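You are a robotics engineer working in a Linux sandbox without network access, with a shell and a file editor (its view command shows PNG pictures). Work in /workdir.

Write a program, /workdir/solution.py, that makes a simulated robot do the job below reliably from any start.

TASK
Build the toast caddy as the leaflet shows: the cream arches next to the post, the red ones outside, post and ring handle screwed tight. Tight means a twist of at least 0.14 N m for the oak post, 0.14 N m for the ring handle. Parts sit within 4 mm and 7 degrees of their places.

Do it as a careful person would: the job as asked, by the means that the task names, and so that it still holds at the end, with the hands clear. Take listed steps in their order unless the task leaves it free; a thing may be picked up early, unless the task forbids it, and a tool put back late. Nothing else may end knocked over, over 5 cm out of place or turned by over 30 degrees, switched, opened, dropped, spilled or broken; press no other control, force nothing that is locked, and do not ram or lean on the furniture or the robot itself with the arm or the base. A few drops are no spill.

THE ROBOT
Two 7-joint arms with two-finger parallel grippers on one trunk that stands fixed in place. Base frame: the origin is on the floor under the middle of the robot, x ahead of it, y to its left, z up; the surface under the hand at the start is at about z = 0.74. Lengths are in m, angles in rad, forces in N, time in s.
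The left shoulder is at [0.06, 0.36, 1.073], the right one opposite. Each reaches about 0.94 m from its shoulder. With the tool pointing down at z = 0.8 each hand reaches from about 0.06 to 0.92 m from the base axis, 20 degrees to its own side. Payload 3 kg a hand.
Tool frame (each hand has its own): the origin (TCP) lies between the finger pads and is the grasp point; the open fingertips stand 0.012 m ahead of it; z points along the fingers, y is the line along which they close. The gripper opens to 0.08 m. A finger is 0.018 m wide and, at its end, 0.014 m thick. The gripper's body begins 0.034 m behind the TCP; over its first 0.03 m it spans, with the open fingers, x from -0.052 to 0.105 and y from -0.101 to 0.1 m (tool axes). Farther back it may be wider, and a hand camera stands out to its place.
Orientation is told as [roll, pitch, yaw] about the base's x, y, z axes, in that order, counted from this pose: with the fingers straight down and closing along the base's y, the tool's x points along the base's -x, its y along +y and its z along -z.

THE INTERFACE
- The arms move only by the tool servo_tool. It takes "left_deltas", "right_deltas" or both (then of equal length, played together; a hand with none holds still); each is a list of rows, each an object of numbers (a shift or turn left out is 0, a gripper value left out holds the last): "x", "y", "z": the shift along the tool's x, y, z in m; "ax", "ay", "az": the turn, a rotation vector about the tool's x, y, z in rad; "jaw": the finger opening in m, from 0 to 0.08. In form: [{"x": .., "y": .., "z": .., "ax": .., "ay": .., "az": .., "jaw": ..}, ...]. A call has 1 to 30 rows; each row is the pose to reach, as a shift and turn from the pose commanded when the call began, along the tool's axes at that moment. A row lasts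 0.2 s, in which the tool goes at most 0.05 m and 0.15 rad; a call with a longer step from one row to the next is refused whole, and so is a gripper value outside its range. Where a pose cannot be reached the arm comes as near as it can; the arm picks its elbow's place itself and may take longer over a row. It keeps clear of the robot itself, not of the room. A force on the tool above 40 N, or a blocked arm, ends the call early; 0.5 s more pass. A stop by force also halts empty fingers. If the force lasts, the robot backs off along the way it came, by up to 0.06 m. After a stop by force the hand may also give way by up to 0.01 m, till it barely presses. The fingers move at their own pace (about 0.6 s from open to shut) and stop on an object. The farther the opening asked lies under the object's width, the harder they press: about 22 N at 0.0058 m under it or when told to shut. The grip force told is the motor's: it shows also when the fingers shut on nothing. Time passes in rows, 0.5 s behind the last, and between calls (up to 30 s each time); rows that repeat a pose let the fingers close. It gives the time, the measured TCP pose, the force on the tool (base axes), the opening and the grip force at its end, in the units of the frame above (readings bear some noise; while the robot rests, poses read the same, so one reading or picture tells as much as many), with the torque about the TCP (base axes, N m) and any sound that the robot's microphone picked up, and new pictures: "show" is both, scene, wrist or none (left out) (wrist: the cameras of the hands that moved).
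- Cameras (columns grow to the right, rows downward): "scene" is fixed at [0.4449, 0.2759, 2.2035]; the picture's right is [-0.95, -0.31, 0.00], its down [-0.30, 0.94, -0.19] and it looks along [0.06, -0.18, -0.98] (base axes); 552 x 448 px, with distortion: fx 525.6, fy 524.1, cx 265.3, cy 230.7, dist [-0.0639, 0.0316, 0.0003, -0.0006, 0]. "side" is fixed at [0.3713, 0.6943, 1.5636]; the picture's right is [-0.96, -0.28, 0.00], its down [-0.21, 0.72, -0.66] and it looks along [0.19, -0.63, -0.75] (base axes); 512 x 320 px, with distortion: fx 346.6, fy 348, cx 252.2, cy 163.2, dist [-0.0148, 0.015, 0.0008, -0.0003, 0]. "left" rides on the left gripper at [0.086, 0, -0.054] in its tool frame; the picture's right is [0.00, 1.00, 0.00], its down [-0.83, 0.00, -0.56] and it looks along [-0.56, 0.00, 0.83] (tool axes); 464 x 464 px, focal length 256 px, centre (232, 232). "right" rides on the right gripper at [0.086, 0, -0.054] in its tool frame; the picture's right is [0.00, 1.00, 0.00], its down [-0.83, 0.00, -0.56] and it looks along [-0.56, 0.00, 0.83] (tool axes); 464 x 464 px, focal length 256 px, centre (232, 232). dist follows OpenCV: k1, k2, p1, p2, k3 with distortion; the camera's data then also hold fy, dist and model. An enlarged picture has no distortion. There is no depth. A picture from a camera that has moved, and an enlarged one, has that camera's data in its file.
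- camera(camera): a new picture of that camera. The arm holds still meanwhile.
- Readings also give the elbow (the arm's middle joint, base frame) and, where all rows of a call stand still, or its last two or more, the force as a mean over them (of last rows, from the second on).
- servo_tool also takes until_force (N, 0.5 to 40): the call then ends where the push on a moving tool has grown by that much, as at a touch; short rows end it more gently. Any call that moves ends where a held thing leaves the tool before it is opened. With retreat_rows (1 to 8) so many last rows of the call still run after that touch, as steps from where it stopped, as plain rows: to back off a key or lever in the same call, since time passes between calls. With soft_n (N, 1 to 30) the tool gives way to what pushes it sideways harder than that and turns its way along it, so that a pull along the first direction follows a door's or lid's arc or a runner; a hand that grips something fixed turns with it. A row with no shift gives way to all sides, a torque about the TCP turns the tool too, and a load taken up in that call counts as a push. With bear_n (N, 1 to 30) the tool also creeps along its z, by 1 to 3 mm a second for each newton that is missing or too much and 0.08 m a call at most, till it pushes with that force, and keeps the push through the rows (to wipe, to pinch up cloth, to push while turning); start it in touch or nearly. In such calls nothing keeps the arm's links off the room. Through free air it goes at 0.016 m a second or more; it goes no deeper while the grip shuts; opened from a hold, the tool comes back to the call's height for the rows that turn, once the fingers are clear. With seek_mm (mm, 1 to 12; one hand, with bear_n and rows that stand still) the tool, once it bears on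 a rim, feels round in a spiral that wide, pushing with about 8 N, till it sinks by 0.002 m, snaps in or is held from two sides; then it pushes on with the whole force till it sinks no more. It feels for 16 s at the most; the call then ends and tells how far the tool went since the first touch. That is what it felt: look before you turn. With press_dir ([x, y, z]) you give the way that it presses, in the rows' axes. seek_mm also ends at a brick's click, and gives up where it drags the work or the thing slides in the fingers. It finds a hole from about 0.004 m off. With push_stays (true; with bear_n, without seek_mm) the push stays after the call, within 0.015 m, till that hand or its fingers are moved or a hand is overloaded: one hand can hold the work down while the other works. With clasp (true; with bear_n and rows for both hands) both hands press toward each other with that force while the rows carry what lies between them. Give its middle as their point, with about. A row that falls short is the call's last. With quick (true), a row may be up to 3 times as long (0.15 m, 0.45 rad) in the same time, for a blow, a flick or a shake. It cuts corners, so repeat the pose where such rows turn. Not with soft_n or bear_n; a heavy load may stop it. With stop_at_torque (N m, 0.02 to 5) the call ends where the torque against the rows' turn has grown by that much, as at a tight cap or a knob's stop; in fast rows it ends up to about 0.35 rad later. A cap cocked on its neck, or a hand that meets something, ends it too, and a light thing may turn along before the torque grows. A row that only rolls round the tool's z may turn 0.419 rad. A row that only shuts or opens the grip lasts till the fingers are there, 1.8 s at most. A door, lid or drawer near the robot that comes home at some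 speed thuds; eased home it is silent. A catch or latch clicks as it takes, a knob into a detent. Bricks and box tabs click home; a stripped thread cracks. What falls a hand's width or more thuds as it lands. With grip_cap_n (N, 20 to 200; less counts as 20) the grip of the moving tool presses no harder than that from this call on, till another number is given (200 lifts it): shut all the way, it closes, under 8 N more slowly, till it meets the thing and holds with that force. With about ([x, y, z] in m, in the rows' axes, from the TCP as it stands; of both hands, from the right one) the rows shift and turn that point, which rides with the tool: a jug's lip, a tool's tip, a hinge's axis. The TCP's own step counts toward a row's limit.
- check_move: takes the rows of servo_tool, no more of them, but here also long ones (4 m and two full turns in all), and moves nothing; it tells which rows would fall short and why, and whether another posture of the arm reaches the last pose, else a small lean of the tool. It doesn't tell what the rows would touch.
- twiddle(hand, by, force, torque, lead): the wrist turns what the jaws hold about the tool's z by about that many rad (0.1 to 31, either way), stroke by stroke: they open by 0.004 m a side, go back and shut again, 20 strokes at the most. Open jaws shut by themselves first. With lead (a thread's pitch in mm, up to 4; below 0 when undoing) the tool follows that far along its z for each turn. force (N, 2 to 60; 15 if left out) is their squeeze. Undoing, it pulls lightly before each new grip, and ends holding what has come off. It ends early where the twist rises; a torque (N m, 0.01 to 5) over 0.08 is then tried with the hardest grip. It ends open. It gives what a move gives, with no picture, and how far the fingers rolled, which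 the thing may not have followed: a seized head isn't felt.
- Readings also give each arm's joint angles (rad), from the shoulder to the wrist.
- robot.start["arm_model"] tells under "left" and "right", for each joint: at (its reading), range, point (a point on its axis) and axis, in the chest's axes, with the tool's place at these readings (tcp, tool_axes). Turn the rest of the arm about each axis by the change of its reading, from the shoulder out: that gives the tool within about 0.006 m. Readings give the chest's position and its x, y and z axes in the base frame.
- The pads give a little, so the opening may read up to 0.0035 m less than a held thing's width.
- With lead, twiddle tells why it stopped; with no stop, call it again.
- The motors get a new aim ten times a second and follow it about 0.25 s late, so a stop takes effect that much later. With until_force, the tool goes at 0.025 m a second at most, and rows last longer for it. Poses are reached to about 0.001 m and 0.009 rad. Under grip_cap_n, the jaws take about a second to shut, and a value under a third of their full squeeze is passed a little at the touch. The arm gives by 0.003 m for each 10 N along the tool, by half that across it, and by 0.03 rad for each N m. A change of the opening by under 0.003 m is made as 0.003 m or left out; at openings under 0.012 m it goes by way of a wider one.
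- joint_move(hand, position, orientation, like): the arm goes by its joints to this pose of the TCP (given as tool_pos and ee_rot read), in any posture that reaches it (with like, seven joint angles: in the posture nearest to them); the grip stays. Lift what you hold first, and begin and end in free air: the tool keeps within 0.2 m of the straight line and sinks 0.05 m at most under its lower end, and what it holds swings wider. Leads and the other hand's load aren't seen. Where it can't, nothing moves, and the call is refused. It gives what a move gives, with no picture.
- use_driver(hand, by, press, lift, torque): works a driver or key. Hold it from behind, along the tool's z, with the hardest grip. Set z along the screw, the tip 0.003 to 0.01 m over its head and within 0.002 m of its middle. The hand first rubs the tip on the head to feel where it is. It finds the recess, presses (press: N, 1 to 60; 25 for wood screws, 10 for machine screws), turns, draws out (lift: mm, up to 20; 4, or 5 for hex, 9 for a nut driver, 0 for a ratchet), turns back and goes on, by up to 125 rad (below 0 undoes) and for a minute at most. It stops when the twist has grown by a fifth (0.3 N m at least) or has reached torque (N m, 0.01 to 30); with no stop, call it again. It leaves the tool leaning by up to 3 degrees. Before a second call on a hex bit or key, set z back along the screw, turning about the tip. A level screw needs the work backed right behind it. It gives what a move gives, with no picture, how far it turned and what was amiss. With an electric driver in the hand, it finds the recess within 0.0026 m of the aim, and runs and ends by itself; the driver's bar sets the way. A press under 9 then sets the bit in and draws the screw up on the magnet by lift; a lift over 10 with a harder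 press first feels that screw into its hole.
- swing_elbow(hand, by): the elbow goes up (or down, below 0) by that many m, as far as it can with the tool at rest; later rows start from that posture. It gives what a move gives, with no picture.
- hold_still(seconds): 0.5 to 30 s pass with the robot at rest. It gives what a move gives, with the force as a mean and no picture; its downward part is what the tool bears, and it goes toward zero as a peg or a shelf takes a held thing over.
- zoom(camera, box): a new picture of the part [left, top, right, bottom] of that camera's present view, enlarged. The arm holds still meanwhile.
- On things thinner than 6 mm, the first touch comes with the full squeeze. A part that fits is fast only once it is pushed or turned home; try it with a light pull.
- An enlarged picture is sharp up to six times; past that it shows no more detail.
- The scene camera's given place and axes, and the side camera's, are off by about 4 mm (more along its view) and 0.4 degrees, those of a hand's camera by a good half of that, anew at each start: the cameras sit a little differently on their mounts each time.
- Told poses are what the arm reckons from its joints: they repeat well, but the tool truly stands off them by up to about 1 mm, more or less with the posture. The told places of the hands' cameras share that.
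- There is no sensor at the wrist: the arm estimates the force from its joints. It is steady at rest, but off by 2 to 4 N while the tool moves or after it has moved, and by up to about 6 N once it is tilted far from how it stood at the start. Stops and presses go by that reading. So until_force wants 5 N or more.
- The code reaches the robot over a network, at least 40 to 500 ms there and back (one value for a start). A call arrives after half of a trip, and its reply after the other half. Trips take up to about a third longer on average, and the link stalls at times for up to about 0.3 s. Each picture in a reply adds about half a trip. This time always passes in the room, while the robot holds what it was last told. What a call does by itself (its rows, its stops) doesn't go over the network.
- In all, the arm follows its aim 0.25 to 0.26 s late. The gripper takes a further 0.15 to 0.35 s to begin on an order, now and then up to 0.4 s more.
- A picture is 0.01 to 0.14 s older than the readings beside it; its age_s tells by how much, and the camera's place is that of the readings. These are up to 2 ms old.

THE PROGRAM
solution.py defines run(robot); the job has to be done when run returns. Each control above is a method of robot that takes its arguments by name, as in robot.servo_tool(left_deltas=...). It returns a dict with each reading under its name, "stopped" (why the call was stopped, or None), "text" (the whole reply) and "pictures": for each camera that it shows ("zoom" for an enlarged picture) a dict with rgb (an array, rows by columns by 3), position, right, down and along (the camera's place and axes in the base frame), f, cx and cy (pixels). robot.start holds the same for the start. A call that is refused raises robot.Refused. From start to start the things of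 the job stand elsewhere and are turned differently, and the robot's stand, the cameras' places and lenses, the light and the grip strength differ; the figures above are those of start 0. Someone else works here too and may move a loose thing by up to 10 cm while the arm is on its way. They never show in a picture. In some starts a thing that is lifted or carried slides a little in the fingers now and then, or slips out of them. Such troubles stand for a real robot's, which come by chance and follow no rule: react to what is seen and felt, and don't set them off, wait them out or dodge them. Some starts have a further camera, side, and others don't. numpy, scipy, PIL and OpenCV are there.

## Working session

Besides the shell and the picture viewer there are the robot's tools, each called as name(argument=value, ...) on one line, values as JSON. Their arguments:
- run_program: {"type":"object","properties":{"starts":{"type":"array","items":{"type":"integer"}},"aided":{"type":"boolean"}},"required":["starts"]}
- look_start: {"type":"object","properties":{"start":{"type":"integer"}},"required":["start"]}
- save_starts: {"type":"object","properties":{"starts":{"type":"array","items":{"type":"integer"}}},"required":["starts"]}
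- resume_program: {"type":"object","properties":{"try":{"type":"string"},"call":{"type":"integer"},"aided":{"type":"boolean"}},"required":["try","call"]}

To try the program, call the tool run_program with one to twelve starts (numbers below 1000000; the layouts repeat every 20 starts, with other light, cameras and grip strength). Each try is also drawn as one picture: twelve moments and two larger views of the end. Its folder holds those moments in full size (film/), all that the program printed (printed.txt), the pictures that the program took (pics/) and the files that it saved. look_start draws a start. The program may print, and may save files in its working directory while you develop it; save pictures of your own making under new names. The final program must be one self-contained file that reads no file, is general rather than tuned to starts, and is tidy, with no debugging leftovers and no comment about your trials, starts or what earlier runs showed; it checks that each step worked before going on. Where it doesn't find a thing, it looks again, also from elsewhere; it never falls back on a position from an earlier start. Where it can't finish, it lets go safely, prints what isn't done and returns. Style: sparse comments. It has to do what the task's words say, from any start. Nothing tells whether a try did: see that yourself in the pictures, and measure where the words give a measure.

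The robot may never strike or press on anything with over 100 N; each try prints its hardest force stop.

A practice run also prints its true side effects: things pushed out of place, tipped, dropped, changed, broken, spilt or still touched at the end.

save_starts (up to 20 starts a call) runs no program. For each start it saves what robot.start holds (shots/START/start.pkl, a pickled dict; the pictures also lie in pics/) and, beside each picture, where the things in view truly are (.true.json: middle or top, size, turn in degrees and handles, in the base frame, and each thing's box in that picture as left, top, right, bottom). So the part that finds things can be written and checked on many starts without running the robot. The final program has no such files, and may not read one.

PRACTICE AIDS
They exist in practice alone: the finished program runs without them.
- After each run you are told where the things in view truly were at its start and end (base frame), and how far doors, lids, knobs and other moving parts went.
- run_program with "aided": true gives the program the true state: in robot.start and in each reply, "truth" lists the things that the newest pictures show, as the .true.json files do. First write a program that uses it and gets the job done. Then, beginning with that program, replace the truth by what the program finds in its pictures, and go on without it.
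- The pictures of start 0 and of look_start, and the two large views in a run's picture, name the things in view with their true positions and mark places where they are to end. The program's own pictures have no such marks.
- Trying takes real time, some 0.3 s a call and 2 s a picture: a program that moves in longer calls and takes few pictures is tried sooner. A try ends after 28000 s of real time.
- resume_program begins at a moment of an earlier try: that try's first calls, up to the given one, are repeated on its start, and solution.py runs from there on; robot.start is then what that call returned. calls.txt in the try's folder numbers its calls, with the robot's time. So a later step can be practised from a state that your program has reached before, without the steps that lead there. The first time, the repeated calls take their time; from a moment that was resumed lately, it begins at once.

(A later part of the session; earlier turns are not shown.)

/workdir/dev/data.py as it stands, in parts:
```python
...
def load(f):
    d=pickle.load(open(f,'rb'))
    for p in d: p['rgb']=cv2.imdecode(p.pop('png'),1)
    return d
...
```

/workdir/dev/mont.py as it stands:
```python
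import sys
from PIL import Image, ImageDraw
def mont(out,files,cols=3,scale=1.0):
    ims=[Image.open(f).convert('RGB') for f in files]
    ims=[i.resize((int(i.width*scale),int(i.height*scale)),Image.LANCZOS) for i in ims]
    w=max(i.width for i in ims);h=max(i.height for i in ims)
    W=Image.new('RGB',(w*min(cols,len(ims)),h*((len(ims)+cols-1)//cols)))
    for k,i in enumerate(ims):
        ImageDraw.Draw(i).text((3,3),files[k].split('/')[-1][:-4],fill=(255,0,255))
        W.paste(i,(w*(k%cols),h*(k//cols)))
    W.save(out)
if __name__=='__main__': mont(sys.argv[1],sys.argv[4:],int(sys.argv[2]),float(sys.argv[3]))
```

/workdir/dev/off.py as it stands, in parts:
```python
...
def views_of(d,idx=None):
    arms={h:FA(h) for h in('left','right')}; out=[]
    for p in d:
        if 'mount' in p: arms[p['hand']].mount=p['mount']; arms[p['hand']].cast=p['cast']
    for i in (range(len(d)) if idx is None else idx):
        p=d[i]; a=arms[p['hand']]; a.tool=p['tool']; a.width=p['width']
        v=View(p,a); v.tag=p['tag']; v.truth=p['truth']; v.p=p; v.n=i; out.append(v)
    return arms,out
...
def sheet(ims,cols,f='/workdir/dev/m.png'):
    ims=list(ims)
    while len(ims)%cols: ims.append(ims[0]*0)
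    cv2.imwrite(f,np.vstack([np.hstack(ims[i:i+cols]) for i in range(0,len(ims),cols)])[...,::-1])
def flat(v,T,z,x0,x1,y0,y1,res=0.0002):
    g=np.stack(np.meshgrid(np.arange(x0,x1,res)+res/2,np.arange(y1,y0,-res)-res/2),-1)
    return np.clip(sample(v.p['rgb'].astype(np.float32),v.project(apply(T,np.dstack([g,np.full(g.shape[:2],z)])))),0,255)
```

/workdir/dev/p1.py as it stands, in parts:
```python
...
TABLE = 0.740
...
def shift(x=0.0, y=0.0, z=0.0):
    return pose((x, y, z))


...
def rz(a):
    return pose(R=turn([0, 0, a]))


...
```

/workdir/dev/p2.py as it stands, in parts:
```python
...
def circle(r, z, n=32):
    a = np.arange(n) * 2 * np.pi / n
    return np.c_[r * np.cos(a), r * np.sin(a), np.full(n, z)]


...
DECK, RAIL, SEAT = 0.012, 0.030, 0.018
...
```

```bash
cd /workdir/runs; for s in 21 24 26 29; do echo == $s; grep -E "review|PRINT|search|put down|hand over" 015_start$s/log.txt | cut -c1-190 | head -42; done
```

```text
== 21
233 t774 hand over 0
264 t958 review oak post 0.6 [0.4 -0.1 -6.7] [-3.9 2.7 3.7]
265 t958 review crumb tray 0.9 [0.2 -0.1 2.4] [-19.7 -9.7 7.4]
266 t958 review crumb tray 0.65 [1.0 0.2 2.5] [-3.5 0.0 7.3]
267 t958 review cream arch 0.52 [-0.9 0.0 2.6] [-2 22 6]
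268 t958 review cream arch 0.6 [-0.7 -0.4 2.5] [-7.0 14.9 1.5]
269 t958 review cream arch 0.5 [0.2 -0.1 2.7] [63 11 8]
270 t958 review cream arch 0.43 [-0.9 -0.1 2.8] [64 17 6]
271 t958 review red arch 0.42 [0.3 -0.4 2.3] [-9.3 6.5 5.9]
272 t958 review red arch 0.46 [-0.4 -0.5 2.4] [-12.6 18.7 3.8]
273 t958 review red arch 0.43 [0.6 0.5 2.2] [75 -10 8]
274 t958 review red arch 0.56 [1.4 -0.6 2.4] [5 -22 5]
275 t958 review butter pot 0.56 [0.5 -0.1 2.2] [6.6 9.2 -10.6]
276 t958 review jam pot 0.48 [-1.9 0.4 1.8] [10 23 9]
277 t958 review ring handle 0.53 [0.1 0.2 1.3] [-10.6 7.6 -18.0]
284 t986 search oak post 0.49 [551 -32 813] [0.00 -0.00 1.00] (0.49 0.16 0.13 0.14 0.15 0.15 0.09 0.1 0.08 0.12 0.08 0.13 0.09) #134 #135 #136 #137
290 t1014 search cream arch 0.64 [549 7 798] [-0.01 -0.07 1.00] (0.64 0.55 0.54 0.49 0.45 0.55 0.4 0.36 0.33 0.36 0.45 0.17 0.36) #138 #139 #140 #141
296 t1042 search cream arch 0.56 [546 28 798] [0.00 -0.06 1.00] (0.56 0.47 0.4 0.46 0.38 0.49 0.3 0.14 0.32 0.44 0.1 0.12 0.41) #142 #143 #144 #145
298 t1042 PRINT no cream arch in sight that can be picked up; trying again
305 t1077 search cream arch 0.52 [549 6 798] [0.00 -0.06 1.00] (0.52 0.47 0.31 0.4 0.14 0.12 0.25 0.11 0.26 0.17 0.27 0.23 0.24) #147 #148 #149 #150
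311 t1098 search cream arch 0.59 [548 28 799] [0.00 -0.06 1.00] (0.59 0.44 0.48 0.27 0.4 0.3 0.4 0.33 0.4 0.28 0.15 0.42 0.06) #151 #152 #153 #154
313 t1098 PRINT no cream arch in sight that can be picked up; trying again
320 t1139 search cream arch 0.65 [547 29 798] [0.03 -0.06 1.00] (0.65 0.59 0.46 0.45 0.38 0.6 0.43 0.59 0.24 0.35 0.13 0.09 0.21) #156 #157 #158 #159
321 t1139 PRINT no cream arch in sight that can be picked up; trying again
326 t1171 PRINT the base is out of sight; trying again
331 t1200 PRINT the base is out of sight; trying again
338 t1235 search cream arch 0.68 [547 29 798] [0.02 -0.06 1.00] (0.68 0.47 0.56 0.59 0.44 0.42 0.41 0.58 0.6 0.59 0.48 0.41 0.25) #175 #176 #177 #178
339 t1235 PRINT no cream arch in sight that can be picked up; trying again
344 t1268 PRINT the base is out of sight; trying again
351 t1299 search cream arch 0.56 [547 29 797] [-0.01 -0.07 1.00] (0.56 0.54 0.43 0.51 0.37 0.51 0.17 0.11 0.11 0.14 0.3 0.08 0.12) #187 #188 #189 #190
352 t1299 PRINT no cream arch in sight that can be picked up; trying again
357 t1335 PRINT the base is out of sight; trying again
362 t1362 PRINT the base is out of sight; trying again
367 t1391 PRINT the base is out of sight; trying again
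372 t1419 PRINT the base is out of sight; trying again
377 t1443 PRINT the base is out of sight; trying again
382 t1468 PRINT the base is out of sight; trying again
389 t1499 search cream arch 0.72 [547 29 798] [0.04 -0.07 1.00] (0.72 0.66 0.55 0.67 0.58 0.53 0.49 0.44 0.53 0.65 0.52 0.16 0.14) #234 #235 #236 #237
391 t1499 PRINT The toast caddy is built.
== 24
246 t867 PRINT the jam pot does not go in; trying again
262 t922 hand over 0
293 t1106 review oak post 0.63 [0.9 0.3 -7.4] [5.9 -2.7 -8.3]
294 t1106 review crumb tray 0.76 [-0.1 0.0 1.8] [1.1 -6.3 -0.0]
295 t1106 review crumb tray 0.6 [0.8 -0.2 1.8] [1.6 -8.0 3.4]
296 t1106 review cream arch 0.56 [-1.1 -0.7 1.9] [-3 21 2]
297 t1106 review cream arch 0.53 [-0.4 -1.3 2.0] [-72 8 4]
298 t1106 review cream arch 0.65 [0.3 -0.1 2.0] [64 2 3]
299 t1106 review cream arch 0.62 [0.8 -0.3 2.1] [63 -18 3]
300 t1106 review red arch 0.43 [1.2 -1.1 2.0] [-69 -20 9]
301 t1106 review red arch 0.72 [0.4 -0.6 1.7] [-0.1 -1.8 0.7]
302 t1106 review red arch 0.57 [-0.2 -0.3 2.0] [62 -14 1]
303 t1106 review red arch 0.74 [1.2 -0.9 1.9] [-3 -26 5]
304 t1106 review butter pot 0.73 [0.8 -0.1 1.5] [6.7 0.7 -14.4]
305 t1106 review jam pot 0.51 [-2.0 -0.0 1.6] [1 38 -5]
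306 t1106 review ring handle 0.57 [1.6 -1.0 0.8] [-12 -30 57]
313 t1133 search oak post 0.86 [609 8 813] [0.00 0.00 1.00] (0.86 0.14 0.12 0.12 0.18 0.1 0.1 0.07 0.13 0.12 0.1 0.09 0.09) #148 #149 #150 #151
319 t1165 search cream arch 0.72 [581 32 800] [0.04 -0.05 1.00] (0.72 0.56 0.66 0.49 0.55 0.65 0.57 0.45 0.42 0.45 0.45 0.5 0.04) #152 #153 #154 #155
325 t1188 search cream arch 0.66 [564 47 800] [0.05 -0.04 1.00] (0.66 0.6 0.51 0.41 0.51 0.38 0.31 0.42 0.3 0.22 0.54 0.22 0.45) #156 #157 #158 #159
326 t1188 PRINT no oak post in sight that can be picked up; trying again
333 t1219 search oak post 0.85 [609 8 812] [-0.00 -0.01 1.00] (0.85 0.12 0.19 0.15 0.14 0.16 0.13 0.07 0.15 0.08 0.08 0.13 0.1) #161 #162 #163 #164
334 t1219 PRINT no oak post in sight that can be picked up; trying again
341 t1247 search oak post 0.79 [609 8 810] [-0.00 0.00 1.00] (0.79 0.14 0.05 0.15 0.15 0.13 0.12 0.08 0.04 0.08 0.12 0.11 0.13) #166 #167 #168 #169
342 t1247 PRINT no oak post in sight that can be picked up; trying again
349 t1284 search oak post 0.76 [609 8 810] [0.01 0.01 1.00] (0.76 0.13 0.1 0.17 0.05 0.04 0.08 0.11 0.09 0.13 0.14 0.13 0.06) #171 #172 #173 #174
350 t1284 PRINT no oak post in sight that can be picked up; trying again
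355 t1315 PRINT the base is out of sight; trying again
362 t1348 search oak post 0.62 [609 7 809] [0.00 0.01 1.00] (0.62 0.16 0.14 0.17 0.06 0.08 0.09 0.1 0.07 0.08 0.08 0.07 0.08) #183 #184 #185 #186
363 t1348 PRINT no oak post in sight that can be picked up; trying again
370 t1377 search oak post 0.59 [609 8 807] [0.00 0.01 1.00] (0.59 0.23 0.13 0.15 0.13 0.14 0.11 0.16 0.13 0.1 0.09 0.11 0.18) #188 #189 #190 #191
371 t1377 PRINT no oak post in sight that can be picked up; trying again
376 t1407 PRINT the base is out of sight; trying again
385 t1472 search oak post 0.75 [609 7 807] [0.00 0.00 1.00] (0.75 0.17 0.11 0.12 0.08 0.09 0.07 0.09 0.1 0.09 0.07 0.01 0.05) #206 #207 #208 #209
386 t1472 PRINT no oak post in sight that can be picked up; trying again
393 t1507 search oak post 0.72 [609 8 808] [0.00 -0.00 1.00] (0.72 0.12 0.11 0.12 0.07 0.14 0.11 0.07 0.08 0.06 0.09 0.12 0.07) #211 #212 #213 #214
394 t1507 PRINT no oak post in sight that can be picked up; trying again
401 t1535 search oak post 0.72 [609 8 806] [-0.00 -0.00 1.00] (0.72 0.1 0.16 0.08 0.09 0.07 0.12 0.08 0.1 0.03 0.11 0.06 0.05) #216 #217 #218 #219
402 t1535 PRINT no oak post in sight that can be picked up; trying again
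409 t1563 search oak post 0.83 [609 8 811] [-0.00 -0.00 1.00] (0.83 0.15 0.15 0.12 0.12 0.1 0.15 0.07 0.07 0.11 0.15 0.06 0.05) #221 #222 #223 #224
410 t1563 PRINT no oak post in sight that can be picked up; trying again
415 t1592 PRINT the base is out of sight; trying again
422 t1625 search oak post 0.79 [609 8 811] [-0.00 -0.00 1.00] (0.79 0.19 0.1 0.11 0.09 0.09 0.07 0.02 0.09 0.08 0.09 0.03 0.09) #233 #234 #235 #236
== 26
54 t283 put down [601 -230 756] 45.8
61 t312 PRINT the crumb tray slipped out of the fingers; trying again
68 t348 search crumb tray 0.99 [630 -256 755] [-0.02 -0.01 1.00] (0.21 0.99 0.99 0.97 0.98 0.99 0.97 0.98 0.98 0.07 0.21 0.97 0.98) #37 #38 #39 #40
143 t604 PRINT the cream arch does not show in its place; trying again
150 t633 search cream arch 0.54 [503 40 800] [0.03 0.01 1.00] (0.54 0.5 0.47 0.31 0.47 0.41 0.35 0.2 0.27 0.4 0.45 0.3 0.48) #77 #78 #79 #80
173 t704 PRINT the red arch slipped out of the fingers; trying again
180 t730 search red arch 0.74 [479 409 785] [0.03 -0.00 1.00] (0.74 0.7 0.58 0.66 0.7 0.48 0.53 0.6 0.69 0.66 0.38 0.32 0.3) #91 #92 #93 #94
202 t805 PRINT no place from which to see the red arch; trying again
206 t825 PRINT the left hand was stopped; trying again
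208 t834 PRINT no place from which to see the red arch; trying again
209 t834 put down [475 -490 777] 1.1
231 t927 put down [475 -490 777] 1.2
237 t955 put down [475 -490 777] 1.1
241 t971 PRINT the red arch is not where it was; trying again
248 t999 search red arch 0.94 [475 -532 742] [0.00 -1.00 0.01] (0.01 0.92 0.92 0.92 0.92 0.94 0.79 0.93 0.93 0.24 0.8 0.91 0.91) #121 #122 #123 #124
254 t1021 hand over 6
312 t1208 hand over 0
343 t1387 review oak post 0.21 [0.6 -0.2 3.0] [-4.9 -6.6 13.4]
344 t1387 review crumb tray 0.76 [0.7 0.1 2.2] [-3 -24 -4]
345 t1387 review crumb tray 0.87 [0.2 0.0 2.2] [-16.1 4.6 -12.0]
346 t1387 review cream arch 0.57 [-0.4 -0.5 2.5] [-65 18 -1]
347 t1387 review cream arch 0.39 [-0.7 -0.5 2.2] [-65 19 -3]
348 t1387 review cream arch 0.41 [-0.7 0.2 2.4] [1.8 8.1 -9.5]
349 t1387 review cream arch 0.55 [-0.8 0.3 2.2] [63 15 -2]
350 t1387 review red arch 0.45 [-0.2 0.8 2.5] [10.3 -7.7 -4.8]
351 t1387 review red arch 0.56 [-0.7 0.4 1.7] [10 23 -5]
352 t1387 review red arch 0.53 [-0.1 -0.0 2.5] [-2.1 1.2 -0.4]
353 t1387 review red arch 0.48 [0.0 0.0 2.3] [-0.5 13.0 -5.2]
354 t1387 review butter pot 0.87 [0.1 0.4 2.2] [-2.9 7.5 -11.2]
355 t1387 review jam pot 0.68 [2.3 0.2 2.0] [-1 -39 -8]
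356 t1387 review ring handle 0.61 [0.2 1.0 1.3] [17 -14 32]
361 t1412 PRINT the base is out of sight; trying again
366 t1440 PRINT the base is out of sight; trying again
371 t1467 PRINT the base is out of sight; trying again
376 t1498 PRINT the base is out of sight; trying again
381 t1530 PRINT the base is out of sight; trying again
386 t1560 PRINT the base is out of sight; trying again
391 t1592 PRINT the base is out of sight; trying again
396 t1623 PRINT the base is out of sight; trying again
401 t1652 PRINT the base is out of sight; trying again
406 t1681 PRINT the base is out of sight; trying again
411 t1713 PRINT the base is out of sight; trying again
== 29
220 t749 hand over 0
252 t921 review oak post 0.18 [-1.8 0.4 1.6] [2.5 -5.1 4.8]
253 t921 review crumb tray 0.84 [-1.3 1.5 -1.0] [37 -13 -22]
254 t921 review crumb tray 0.8 [-2.0 0.5 0.6] [28 -14 -9]
255 t921 review cream arch 0.58 [-0.5 2.4 1.1] [-3 20 -1]
256 t921 review cream arch 0.64 [0.3 3.2 1.1] [68 8 3]
257 t921 review cream arch 0.51 [-0.7 1.4 1.1] [-1 28 -5]
258 t921 review cream arch 0.67 [1.1 1.0 1.0] [-71 -15 -2]
259 t921 review red arch 0.32 [0.0 2.0 0.5] [-12.0 3.3 -9.2]
260 t921 review red arch 0.41 [0.8 2.8 0.7] [2 -26 1]
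261 t921 review red arch 0.3 [0.6 1.2 1.5] [0 -25 -3]
262 t921 review red arch 0.33 [0.4 1.2 0.8] [-8.6 0.3 -10.6]
263 t921 review butter pot 0.74 [-2.6 0.2 0.2] [-1.0 -16.8 -2.8]
264 t921 review jam pot 0.59 [-2.7 0.6 0.2] [-5 26 16]
265 t921 review ring handle 0.7 [-2.1 1.3 0.8] [20 -1 27]
270 t951 PRINT the base is out of sight; trying again
275 t980 PRINT the base is out of sight; trying again
280 t1010 PRINT the base is out of sight; trying again
285 t1038 PRINT the base is out of sight; trying again
290 t1065 PRINT the base is out of sight; trying again
295 t1092 PRINT the base is out of sight; trying again
300 t1120 PRINT the base is out of sight; trying again
305 t1146 PRINT the base is out of sight; trying again
310 t1170 PRINT the base is out of sight; trying again
315 t1198 PRINT the base is out of sight; trying again
320 t1225 PRINT the base is out of sight; trying again
325 t1254 PRINT the base is out of sight; trying again
330 t1281 PRINT the base is out of sight; trying again
335 t1310 PRINT the base is out of sight; trying again
336 t1310 PRINT Not done: the cream arch could not be fitted. Not fitted: 1 cream arch
```

```bash
cd /workdir/runs; sed -n '50,70p;136,150p;196,262p' 015_start26/log.txt | grep -v -E "anchor|stock" | cut -c1-200; echo; for s in 21 26 29; do grep -E " base |find base" 015_start$s/log.txt | awk '{print $2, $(NF)}' | tr '\n' ' ' | cut -c1-900; echo; done
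```

```text
49 t269 chose right crumb tray [600 -230 752] -1.7 False False 9 4
50 t269   vantage 198 0.91 0.91
51 t273 see 1.0 [0.5 0.5 1.7] 1.6 #32
52 t276 see 0.94 [0.03 -0.39 0.55] 0.29 #32 #33
53 t281 grip 0.073 1.1 None
54 t283 put down [601 -230 756] 45.8
55 t294 chose right crumb tray [601 -230 755] 2.9 True True 3 13
56 t294   vantage 204 0.9 0.9
57 t298 see 0.88 [-0.0 -1.4 -0.6] 0.14 #34
58 t301 see 0.86 [0.54 0.21 0.43] 0.063 #34 #35
59 t306 grip 0.045 0.71 None
60 t308 REPLY servo_tool stopped in row 4 (right hand): the held thing left the tool; the commanded pose is now the measured one
61 t312 PRINT the crumb tray slipped out of the fingers; trying again
62 t323   base [-0.54 0.14 0.16] 0.05 0.88
63 t327   vantage 188 1.1 1.1
64 t330   vantage 205 1.0 1.0
65 t336   vantage 192 1 1
66 t344   vantage 196 1.0 1.0
67 t348   base [1.4 1.4 -1.7] 0.31 0.61
68 t348 search crumb tray 0.99 [630 -256 755] [-0.02 -0.01 1.00] (0.21 0.99 0.99 0.97 0.98 0.99 0.97 0.98 0.98 0.07 0.21 0.97 0.98) #37 #38 #39 #40
69 t348 chose right crumb tray [630 -256 755] 3.1 True True 3 22
135 t582   vantage 61 0.2 0.47
138 t592 held 0.79 slid [-3.4 -0.2 -2.8] [-9 56 -1] at [-3 -1 41] [-16 60 0] #72 #73
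139 t600 lowered -2.0 [-0.09 -0.33 0.31] [1.3 -7.5 0.2] True
142 t604 check 0.73 [1.0 -0.5 4.5] [-22 -48 3140]
143 t604 PRINT the cream arch does not show in its place; trying again
144 t614   base [-1.5 -0.5 0.5] -0.098 0.8
145 t614   vantage 182 1.1 1.1
146 t616   vantage 201 1.0 1.0
147 t621   vantage 199 0.99 0.99
148 t627   vantage 189 0.86 0.86
149 t633   base [0.39 -0.03 0.32] 0.034 0.82
195 t774 FITTED red arch
196 t780 chose right red arch [470 -307 784] 3.2 True True 6 55
197 t780   vantage 162 0.86 0.86
198 t784 see 0.62 [-0.2 1.0 -1.9] 0.97 #102
199 t789 see 0.77 [0.7 -1.5 1.4] 0.36 #102 #103
200 t794 grip 0.004 1.2 None
201 t801   base [0.70 0.07 -0.03] -0.037 0.85
202 t805 PRINT no place from which to see the red arch; trying again
203 t814   base [-0.15 0.14 0.19] 0.029 0.86
204 t818   vantage 78 0.34 0.47
205 t818 REPLY servo_tool stopped in row 10 (left hand): the arm was blocked (arm near the other arm); the commanded pose is now the measured one
206 t825 PRINT the left hand was stopped; trying again
207 t830   base [-0.03 -0.01 0.19] -0.011 0.88
208 t834 PRINT no place from which to see the red arch; trying again
209 t834 put down [475 -490 777] 1.1
210 t858   base [-0.80 -0.35 -0.09] -0.073 0.79
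211 t862 chose right red arch [476 -490 777] 3.1 True True 6 29
212 t862   vantage 174 0.88 0.88
213 t867 see 0.59 [-0.4 -0.1 -1.2] 1.1 #108
214 t872 see 0.79 [-0.11 0.26 -0.30] 0.41 #108 #109
215 t876 grip 0.004 0.59 None
216 t883   base [1.1 0.8 0.6] 0.11 0.74
217 t888   vantage 161 0.64 0.64
220 t893 held 0.81 slid [-1.6 -1.7 1.0] [-7 62 1] at [-1 -2 46] [-9 63 -1] #111 #112
221 t900 lowered 8.0 [-0.5 -0.6 8.6] [-3.0 -3.2 -1.0] False
224 t903 check 0.74 [-0.32 -0.68 0.35] [-12.3 1.9 0.9]
225 t903 FITTED red arch
226 t909 chose right red arch [470 -203 785] 3.3 True True 4 30
227 t909   vantage 169 0.8 0.8
228 t917 see 0.66 [-1.6 3.8 -3.7] 1.7 #115
229 t921 see 0.81 [2.6 -2.9 3.0] 0.61 #115 #116
230 t926 grip 0.0043 0.41 None
231 t927 put down [475 -490 777] 1.2
232 t939 chose right red arch [476 -490 776] 3.3 True True 4 29
233 t939   vantage 162 0.87 0.87
234 t945 see 0.53 [0.54 -0.23 -0.19] 0.92 #117
235 t949 see 0.76 [0.13 -0.14 0.17] 0.35 #117 #118
236 t954 grip 0.0043 0.13 None
237 t955 put down [475 -490 777] 1.1
238 t966 chose right red arch [475 -491 776] 3.3 True True 4 29
239 t966   vantage 176 0.85 0.85
240 t971 see 0.11 [0 -25 -22] 10.7 #119
241 t971 PRINT the red arch is not where it was; trying again
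242 t978   base [-1.6 -0.8 0.1] -0.063 0.72
243 t981   vantage 181 1.1 1.1
244 t984   vantage 156 0.99 0.99
245 t991   vantage 160 1.1 1.1
246 t995   vantage 173 0.81 0.81
247 t999   base [0.66 0.42 -0.25] -0.28 0.35
248 t999 search red arch 0.94 [475 -532 742] [0.00 -1.00 0.01] (0.01 0.92 0.92 0.92 0.92 0.94 0.79 0.93 0.93 0.24 0.8 0.91 0.91) #121 #122 #123 #124
249 t999 chose right red arch [475 -532 742] -2.3 False True 11 18
250 t999   vantage 166 0.93 0.93
251 t1004 see 0.87 [-2.4 0.8 -2.5] 1.2 #125
252 t1008 see 0.86 [2.5 -0.4 2.9] 1.1 #125 #126
253 t1013 grip 0.014 2.3 None
254 t1021 hand over 6
255 t1021   vantage 142 0.69 0.69
256 t1026 see 0.89 [-0.8 -2.0 -1.9] 2.6 #127
257 t1030 see 0.94 [-0.22 -0.18 0.39] 0.24 #127 #128
258 t1034 grip 0.004 1.1 None
259 t1047   base [0.29 0.86 0.56] 0.24 0.65
260 t1051   vantage 50 0.25 0.4

t18 0.8 t77 0.87 t170 0.1 t170 0.58 t189 0.61 t193 0.66 t197 0.68 t199 0.66 t226 0.84 t267 0.93 t310 0.95 t353 0.92 t401 0.82 t445 0.75 t487 0.87 t529 0.84 t576 0.67 t621 0.62 t684 0.74 t724 0.8 t797 0.54 t902 0.59 t919 0.58 t923 0.59 t923 0.62 t958 0.61 t963 0.54 t986 0.63 t1014 0.57 t1042 0.48 t1051 0.55 t1077 0.61 t1098 0.55 t1111 0.55 t1139 0.61 t1147 0.48 t1147 0.15 t1171 0.38 t1171 0.094 t1171 again t1176 0.45 t1176 0.19 t1200 0.39 t1200 0.067 t1200 again t1205 0.51 t1235 0.57 t1247 0.47 t1247 0.2 t1268 0.36 t1268 0.073 t1268 again t1273 0.51 t1299 0.54 t1312 0.49 t1312 0.15 t1335 0.27 t1335 0.086 t1335 again t1340 0.46 t1340 0.072 t1362 0.39 t1362 0.077 t1362 again t1367 0.41 t1367 0.2 t1391 0.28 t1391 0.075 t1391 again t1396 0.46 t1396 0.18 t1419 0.37 t1419 0.13 t1419 again t1423 0.46 t1423 0.13 t1443 0.34 t1443 0.11 t1443 again t1448 0.36 t1448 0.21 t1468 0.39 t1468 0.082 t1468 

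t22 0.82 t86 0.96 t178 0.83 t196 0.83 t200 0.85 t200 0.84 t242 0.94 t323 0.88 t348 0.61 t372 0.96 t421 0.89 t472 0.9 t522 0.86 t578 0.87 t614 0.8 t633 0.82 t658 0.88 t710 0.82 t730 0.73 t752 0.82 t801 0.85 t814 0.86 t830 0.88 t858 0.79 t883 0.74 t978 0.72 t999 0.35 t1047 0.65 t1104 0.78 t1152 0.83 t1237 0.65 t1335 0.69 t1353 0.64 t1357 0.68 t1357 0.67 t1387 0.6 t1391 0.35 t1391 0.056 t1412 0.45 t1412 0.22 t1412 again t1419 0.43 t1419 0.13 t1440 0.29 t1440 0.13 t1440 again t1448 0.41 t1448 0.055 t1467 0.35 t1467 0.11 t1467 again t1477 0.38 t1477 0.058 t1498 0.35 t1498 0.15 t1498 again t1507 0.29 t1507 0.062 t1530 0.43 t1530 0.13 t1530 again t1538 0.38 t1538 0.1 t1560 0.42 t1560 0.21 t1560 again t1569 0.45 t1569 0.06 t1592 0.44 t1592 0.23 t1592 again t1601 0.42 t1601 0.15 t1623 0.35 t1623 0.11 t1623 again t1632 0.35 t1632 0.074 t1652 0.39 t1652 0.14 t1652 again t1660 0.38 t1660 0.077 t1681

t16 0.67 t76 0.87 t161 0.93 t177 0.95 t180 0.93 t180 0.95 t204 0.8 t247 0.7 t290 0.89 t341 0.86 t385 0.8 t432 0.85 t484 0.76 t532 0.55 t579 0.82 t626 0.85 t670 0.76 t709 0.87 t777 0.54 t875 0.78 t891 0.79 t894 0.81 t894 0.79 t921 0.46 t921 0.18 t929 0.39 t929 0.12 t951 0.32 t951 0.1 t951 again t956 0.39 t956 0.14 t980 0.35 t980 0.15 t980 again t984 0.4 t984 0.13 t1010 0.39 t1010 0.11 t1010 again t1014 0.46 t1014 0.13 t1038 0.38 t1038 0.17 t1038 again t1043 0.38 t1043 0.12 t1065 0.35 t1065 0.14 t1065 again t1071 0.36 t1071 0.11 t1092 0.35 t1092 0.16 t1092 again t1096 0.41 t1096 0.11 t1120 0.32 t1120 0.14 t1120 again t1126 0.35 t1126 0.094 t1146 0.42 t1146 0.19 t1146 again t1151 0.42 t1151 0.11 t1170 0.34 t1170 0.18 t1170 again t1176 0.42 t1176 0.16 t1198 0.3 t1198 0.13 t1198 again t1203 0.34 t1203 0.13 t1225 0.36 t1225 0.12 t1225 again t1230 0.39 t1230 0.12 t1254 0.34 t1254 0.14 t1254 aga
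```

```bash
cd /workdir/runs/015_start26; ls | grep -v jpg; awk '$0 ~ /9[23][0-9]\./' calls.txt | cut -c1-220 | head -20; sed -n '260,275p' log.txt | cut -c1-160
```

```text
calls.txt
data.pkl
film
film.png
kept.pkl
log.txt
pics
printed.txt
solution.py
536 921.4 s servo_tool
537 921.7 s zoom
538 924.1 s servo_tool
539 925.5 s servo_tool
540 927.2 s servo_tool
541 927.9 s check_move
542 928.5 s check_move
543 929.2 s check_move
544 931.7 s servo_tool
545 935.7 s servo_tool
546 937.0 s servo_tool
547 938.2 s servo_tool
548 939.1 s servo_tool
549 939.6 s check_move
259 t1047   base [0.29 0.86 0.56] 0.24 0.65
260 t1051   vantage 50 0.25 0.4
261 t1062    anchor [0.14 -0.35 0.41] 0.75 #130
262 t1062    anchor [1.5 0.8 0.5] 0.68 #131
263 t1062 held 0.84 slid [0.6 0.3 2.0] [-3.7 -4.6 -2.8] at [0 -0 46] [-4.7 -4.8 5.6] #130 #131
264 t1070 lowered -2.0 [0.1 -0.1 1.6] [-0.6 2.2 -3.2] True
265 t1074    anchor [0.52 0.60 0.69] 0.62 #132
266 t1074    anchor [1.6 0.7 0.6] 0.69 #133
267 t1074 check 0.57 [2.0 -0.5 1.0] [-87 14 3134]
268 t1074 FITTED red arch
269 t1083 chose left butter pot [689 357 767] 3.0 True True 2 19
270 t1083   vantage 192 0.91 0.91
271 t1089 see 0.9 [-1.3 -1.1 0.3] 3.9 #134
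272 t1093 see 0.86 [-0.9 1.0 1.1] 4.7 #134 #135
273 t1098 grip 0.052 0.31 None
274 t1104   base [-0.7 -1.2 -0.1] 0.041 0.78
```

```bash
cd /workdir/runs; sed -n '228,262p' 015_start24/log.txt | grep -v anchor | cut -c1-170; for s in 21 24 26 29; do grep -E "tight" 015_start$s/log.txt | cut -c1-330; done; cat ../dev/off.py ../dev/data.py
```

```text
228 t833 held 0.51 slid [-0.06 0.71 -0.39] [3.4 -0.5 -0.4] at [-1 1 34] [4.7 1.3 -4.1] #115 #116
229 t839 lowered -2.0 [1.7 -1.1 6.7] [0.6 -0.2 -1.3] True
232 t840 held 0.5 slid [0.74 -0.11 0.87] [-4.5 -11.4 -0.4] at [2 -0 34] [-2.4 -10.5 -0.2] #117 #118
233 t845 lowered -2.0 [-0.1 -1.2 7.7] [4.1 -1.4 0.6] True
236 t847 held 0.53 slid [-0.51 0.10 -0.98] [7.2 3.4 -0.5] at [-1 -1 33] [11.0 2.0 -0.2] #119 #120
237 t852 lowered -2.0 [0.5 0.6 7.7] [1.6 1.5 -0.3] True
240 t853 held 0.52 slid [-0.41 -0.56 0.11] [-4.8 10.7 -0.8] at [-0 1 34] [-1.9 11.0 -3.5] #121 #122
241 t859 lowered -2.0 [1.1 -1.8 5.6] [5.6 -2.0 3.8] True
244 t860 held 0.53 slid [0.45 -0.25 -0.20] [1.2 -7.9 -0.5] at [2 -1 34] [6.8 -9.8 3.1] #123 #124
245 t866 lowered -2.0 [-1.3 -0.4 7.6] [-0.0 3.9 -6.2] True
246 t867 PRINT the jam pot does not go in; trying again
247 t874   base [-0.35 0.18 -0.38] -0.05 0.8
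248 t878   vantage 50 0.76 0.76
251 t883 held 0.46 slid [-1.0 2.1 -0.1] [29 6 -0] at [-1 3 33] [28 5 -7] #126 #127
252 t890 lowered -2.0 [1.2 -0.4 1.8] [-3.4 -5.9 -4.3] True
255 t894 check 0.47 [0.48 0.00 0.39] [-6 -7 392]
256 t894 FITTED jam pot
257 t899 chose right ring handle [564 -503 749] -2.7 False True 3 11
258 t899   vantage 189 0.92 0.92
259 t904 see 0.92 [1.5 3.0 -2.6] 7.9 #130
260 t909 see 0.72 [-1.2 -2.7 2.7] 1.8 #130 #131
261 t914 grip 0.025 0.58 None
30 t199 tight 19.5 7/4 12/8 -1/6 7/7 8/6 3/4 7/8 7/8 1/5 9/6 7/10 5/7 4/7 -6/9 9/6 10/7 10/6 9/6 16/8 11/8 49/5 40/4 47/4 0.025 0.027
253 t923 tight 19.0 11/2 10/4 8/3 0/6 4/5 4/4 -3/5 0/9 3/9 5/7 1/8 2/7 13/9 20/6 25/5 31/6 43/3 64/8 0.0088 0.081
28 t207 tight 19.1 4/4 -4/4 0/6 7/6 5/7 -3/5 7/4 -4/5 -3/5 -3/7 2/7 11/6 5/4 15/6 11/6 33/5 27/7 23/7 40/7 0.024 0.27
282 t1073 tight 19.0 10/4 15/4 8/4 5/7 13/6 22/5 7/6 12/7 1/6 4/6 15/8 14/6 20/6 6/7 26/7 48/7 49/5 41/4 0.0099 0.005
28 t200 tight 19.0 -3/3 9/3 3/2 1/5 -11/6 -8/7 5/7 1/6 8/4 -11/6 9/6 -8/6 8/6 4/6 7/4 12/6 43/6 82/5 0.024 0.1
332 t1357 tight 19.0 13/3 7/4 15/7 19/7 7/6 14/5 3/6 17/4 8/5 -14/5 4/3 12/5 24/7 18/7 32/5 34/6 70/5 84/7 0.0089 0.047
28 t180 tight 19.0 -13/4 -17/3 -20/5 -15/4 -16/5 -15/6 -6/6 -9/7 -27/8 -34/6 -14/6 -11/5 -2/5 -20/6 -10/6 10/8 21/6 23/6 0.024 0.09
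240 t894 tight 19.0 -16/3 -30/3 -24/3 -23/4 -23/3 -15/3 -27/3 -5/7 -21/7 -17/7 -25/6 -28/7 -10/6 -12/3 -3/3 -9/5 45/6 37/6 0.0091 0.021
import sys,time,os,re,glob; sys.path.insert(0,'/workdir/dev')
for f in ('p1','p2','p3','p4'): exec(compile(open(f'/workdir/dev/{f}.py').read(),f,'exec'))
from data import load,runs
np.set_printoptions(suppress=True,linewidth=170,precision=2)
def note(*a,**k): pass
class FA:
    def __init__(s,name): s.name=name; s.mount=np.zeros(6); s.cast=np.zeros(2)
def views_of(d,idx=None):
    arms={h:FA(h) for h in('left','right')}; out=[]
    for p in d:
        if 'mount' in p: arms[p['hand']].mount=p['mount']; arms[p['hand']].cast=p['cast']
    for i in (range(len(d)) if idx is None else idx):
        p=d[i]; a=arms[p['hand']]; a.tool=p['tool']; a.width=p['width']
        v=View(p,a); v.tag=p['tag']; v.truth=p['truth']; v.p=p; v.n=i; out.append(v)
    return arms,out
def overlay(v,items,scale=1):
    im=cv2.resize(v.p['rgb'],None,fx=scale,fy=scale,interpolation=cv2.INTER_CUBIC)
    for kind,T in items:
        P=BASE_POINTS[v.shows(apply(T,BASE_POINTS))] if kind is None else outline(v,kind,T)[0]
        if len(P):
            for q in v.project(apply(T,P)): cv2.circle(im,tuple(int(c) for c in np.clip((q*scale-.5)*16,-1e5,1e5)),12,(255,0,255),-1,cv2.LINE_AA,4)
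    return im
def sheet(ims,cols,f='/workdir/dev/m.png'):
    ims=list(ims)
    while len(ims)%cols: ims.append(ims[0]*0)
    cv2.imwrite(f,np.vstack([np.hstack(ims[i:i+cols]) for i in range(0,len(ims),cols)])[...,::-1])
def flat(v,T,z,x0,x1,y0,y1,res=0.0002):
    g=np.stack(np.meshgrid(np.arange(x0,x1,res)+res/2,np.arange(y1,y0,-res)-res/2),-1)
    return np.clip(sample(v.p['rgb'].astype(np.float32),v.project(apply(T,np.dstack([g,np.full(g.shape[:2],z)])))),0,255)
import pickle,glob,cv2,numpy as np
def load(f):
    d=pickle.load(open(f,'rb'))
    for p in d: p['rgb']=cv2.imdecode(p.pop('png'),1)
    return d
def runs(pat): 
    return {int(f.split('start')[1].split('/')[0]):f for f in sorted(glob.glob(f'/workdir/runs/{pat}/data.pkl'))}
```

```bash
cd /workdir/runs/015_start24; sed -n '218,228p' log.txt | cut -c1-150; ls o228* o232* o251*; python ../../dev/mont.py ../../dev/m.png 4 0.9 o228_* o251_*
```

```text
217 t818 lowered -2.0 [-0.1 -0.6 7.4] [1.8 -4.4 -1.5] True
218 t820    anchor [-0.45 -0.57 0.18] 0.35 #111
219 t820    anchor [0.8 2.6 0.3] 0.52 #112
220 t820 held 0.54 slid [-0.28 0.23 0.53] [-1.5 -5.3 -0.3] at [0 0 34] [0.3 -9.6 -3.4] #111 #112
221 t826 lowered -2.0 [0.5 -1.2 6.8] [-2.0 -0.3 -2.7] True
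222 t827    anchor [0.42 0.54 0.44] 0.35 #113
223 t827    anchor [0.4 2.0 -0.2] 0.48 #114
224 t827 held 0.53 slid [0.20 -0.60 0.21] [-5.8 -1.2 -1.0] at [-1 -0 33] [-7.4 -1.7 -1.7] #113 #114
225 t832 lowered -2.0 [-1.3 0.5 7.9] [1.5 2.1 -2.4] True
226 t833    anchor [-0.32 -0.26 -0.49] 0.38 #115
227 t833    anchor [0.8 2.1 0.1] 0.56 #116
o228_115.jpg
o228_116.jpg
o232_117.jpg
o232_118.jpg
o251_126.jpg
o251_127.jpg
```

View /workdir/dev/m.png

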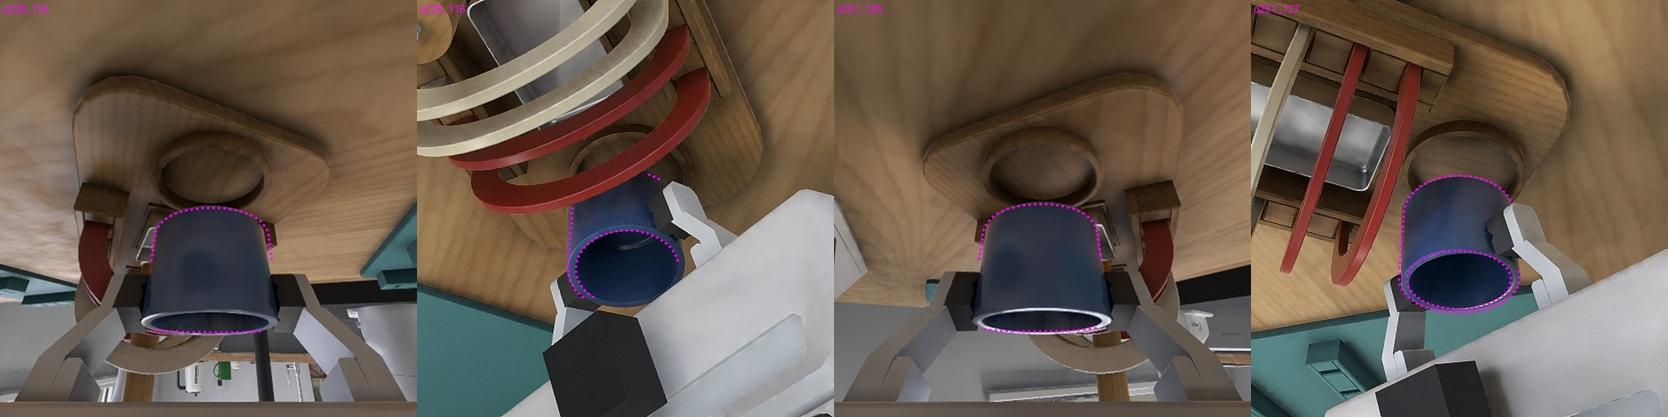

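```bash
cd /workdir/runs/015_start24; python ../../dev/mont.py ../../dev/m.png 3 1.3 o226_115.jpg o227_116.jpg o249_126.jpg; sed -n '250,251p' log.txt; for s in 21 24 26 29; do grep -B3 -A1 -E "held" ../015_start$s/log.txt | grep -E "anchor|lowered" | awk '{ if ($3=="anchor") printf "%s ", $(NF-1); else printf "| "}'; echo; done
```

```text
249 t883    anchor [-0.2 -1.4 0.3] 0.38 #126
250 t883    anchor [1.2 3.5 -0.0] 0.57 #127
0.89 0.68 | 0.62 0.82 | 0.93 0.69 | 0.95 0.89 | 0.89 0.87 | 0.85 0.43 | 0.98 0.84 | 0.88 0.81 | 0.74 0.76 | 0.88 0.7 | 0.8 0.79 | 0.83 0.75 | 0.85 0.77 | 0.85 0.74 | 0.51 0.6 | 0.41 0.48 | 0.72 0.79 | 
0.9 0.81 | 0.72 0.88 | 0.95 0.67 | 0.92 0.92 | 0.87 0.88 | 0.9 0.95 | 0.85 0.96 | 0.78 0.8 | 0.7 0.68 | 0.88 0.71 | 0.9 0.87 | 0.93 0.82 | 0.87 0.74 | 0.68 0.7 | 0.42 0.64 | 0.35 0.52 | 0.35 0.48 | 0.38 0.56 | 0.41 0.44 | 0.31 0.48 | 0.36 0.44 | 0.39 0.52 | 0.38 0.57 | 0.81 0.85 | 
0.93 0.89 | 0.84 0.9 | 0.85 0.84 | 0.93 0.85 | 0.94 0.91 | 0.82 0.8 | 0.78 0.66 | 0.94 0.94 | 0.92 0.88 | 0.64 0.76 | 0.75 0.68 | 0.63 0.86 | 0.67 0.73 | 0.63 0.66 | 0.57 0.71 | 0.8 0.93 | 
0.95 0.89 | 0.82 0.61 | 0.76 0.83 | 0.91 0.89 | 0.82 0.56 | 0.83 0.93 | 0.88 0.74 | 0.75 0.47 | 0.56 0.33 | 0.86 0.69 | 0.79 0.62 | 0.53 0.4 | 0.64 0.54 | 0.77 0.92 | 
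```

View /workdir/dev/m.png

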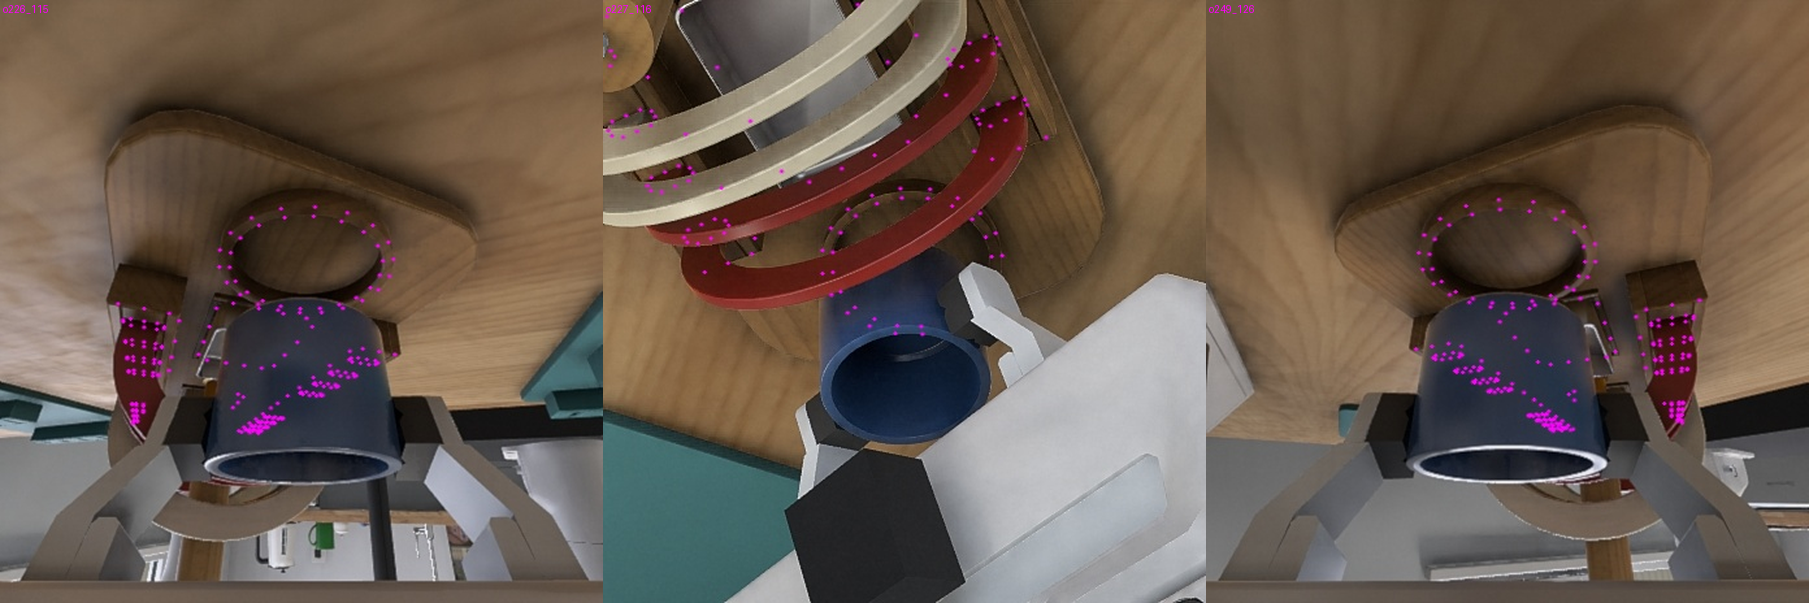

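```bash
cd /workdir/runs/015_start24; sed -n '206,217p' log.txt | cut -c1-150; cd ../../dev; cat > t_ring.py <<'E'
from off import *
d=load('/workdir/runs/015_start24/data.pkl')
arms,vs=views_of(d,[109,110,115,116,126,127])
base=shift(0.609,0.006,TABLE)@rz(np.radians(139))
ims=[]
for v in vs:
    im=flat(v,base,DECK+0.008,-0.2,-0.11,-0.045,0.045,0.0003)
    im=np.clip((im-im.mean())*2.2+120,0,255).astype(np.uint8)
    for r in (0.0274,0.031):
        for p in circle(r,0,24): cv2.circle(im,(int((p[0]-0.153+0.2)/0.0003),int((0.045-p[1])/0.0003)),1,(255,0,255),-1)
    ims.append(im)
sheet(ims,6)
E
python t_ring.py
```

```text
205 t776 check 0.71 [-0.35 -0.39 0.29] [-2 1 -2756]
206 t776 FITTED butter pot
207 t782 chose right jam pot [709 -368 768] 3.5 True True 3 16
208 t782   vantage 200 0.92 0.92
209 t787 see 0.89 [-0.47 -0.95 0.69] 3.0 #106
210 t790 see 0.91 [0.27 0.67 -0.80] 0.67 #106 #107
211 t796 grip 0.051 0.99 None
212 t804   base [-0.41 -0.61 -0.34] -0.11 0.73
213 t808   vantage 28 0.38 0.38
214 t813    anchor [0.08 0.04 -0.37] 0.42 #109
215 t813    anchor [0.5 1.8 0.2] 0.64 #110
216 t813 held 0.53 slid [0.7 -1.7 1.5] [-57 -43 -1] at [1 -1 36] [-63 -46 5] #109 #110
```

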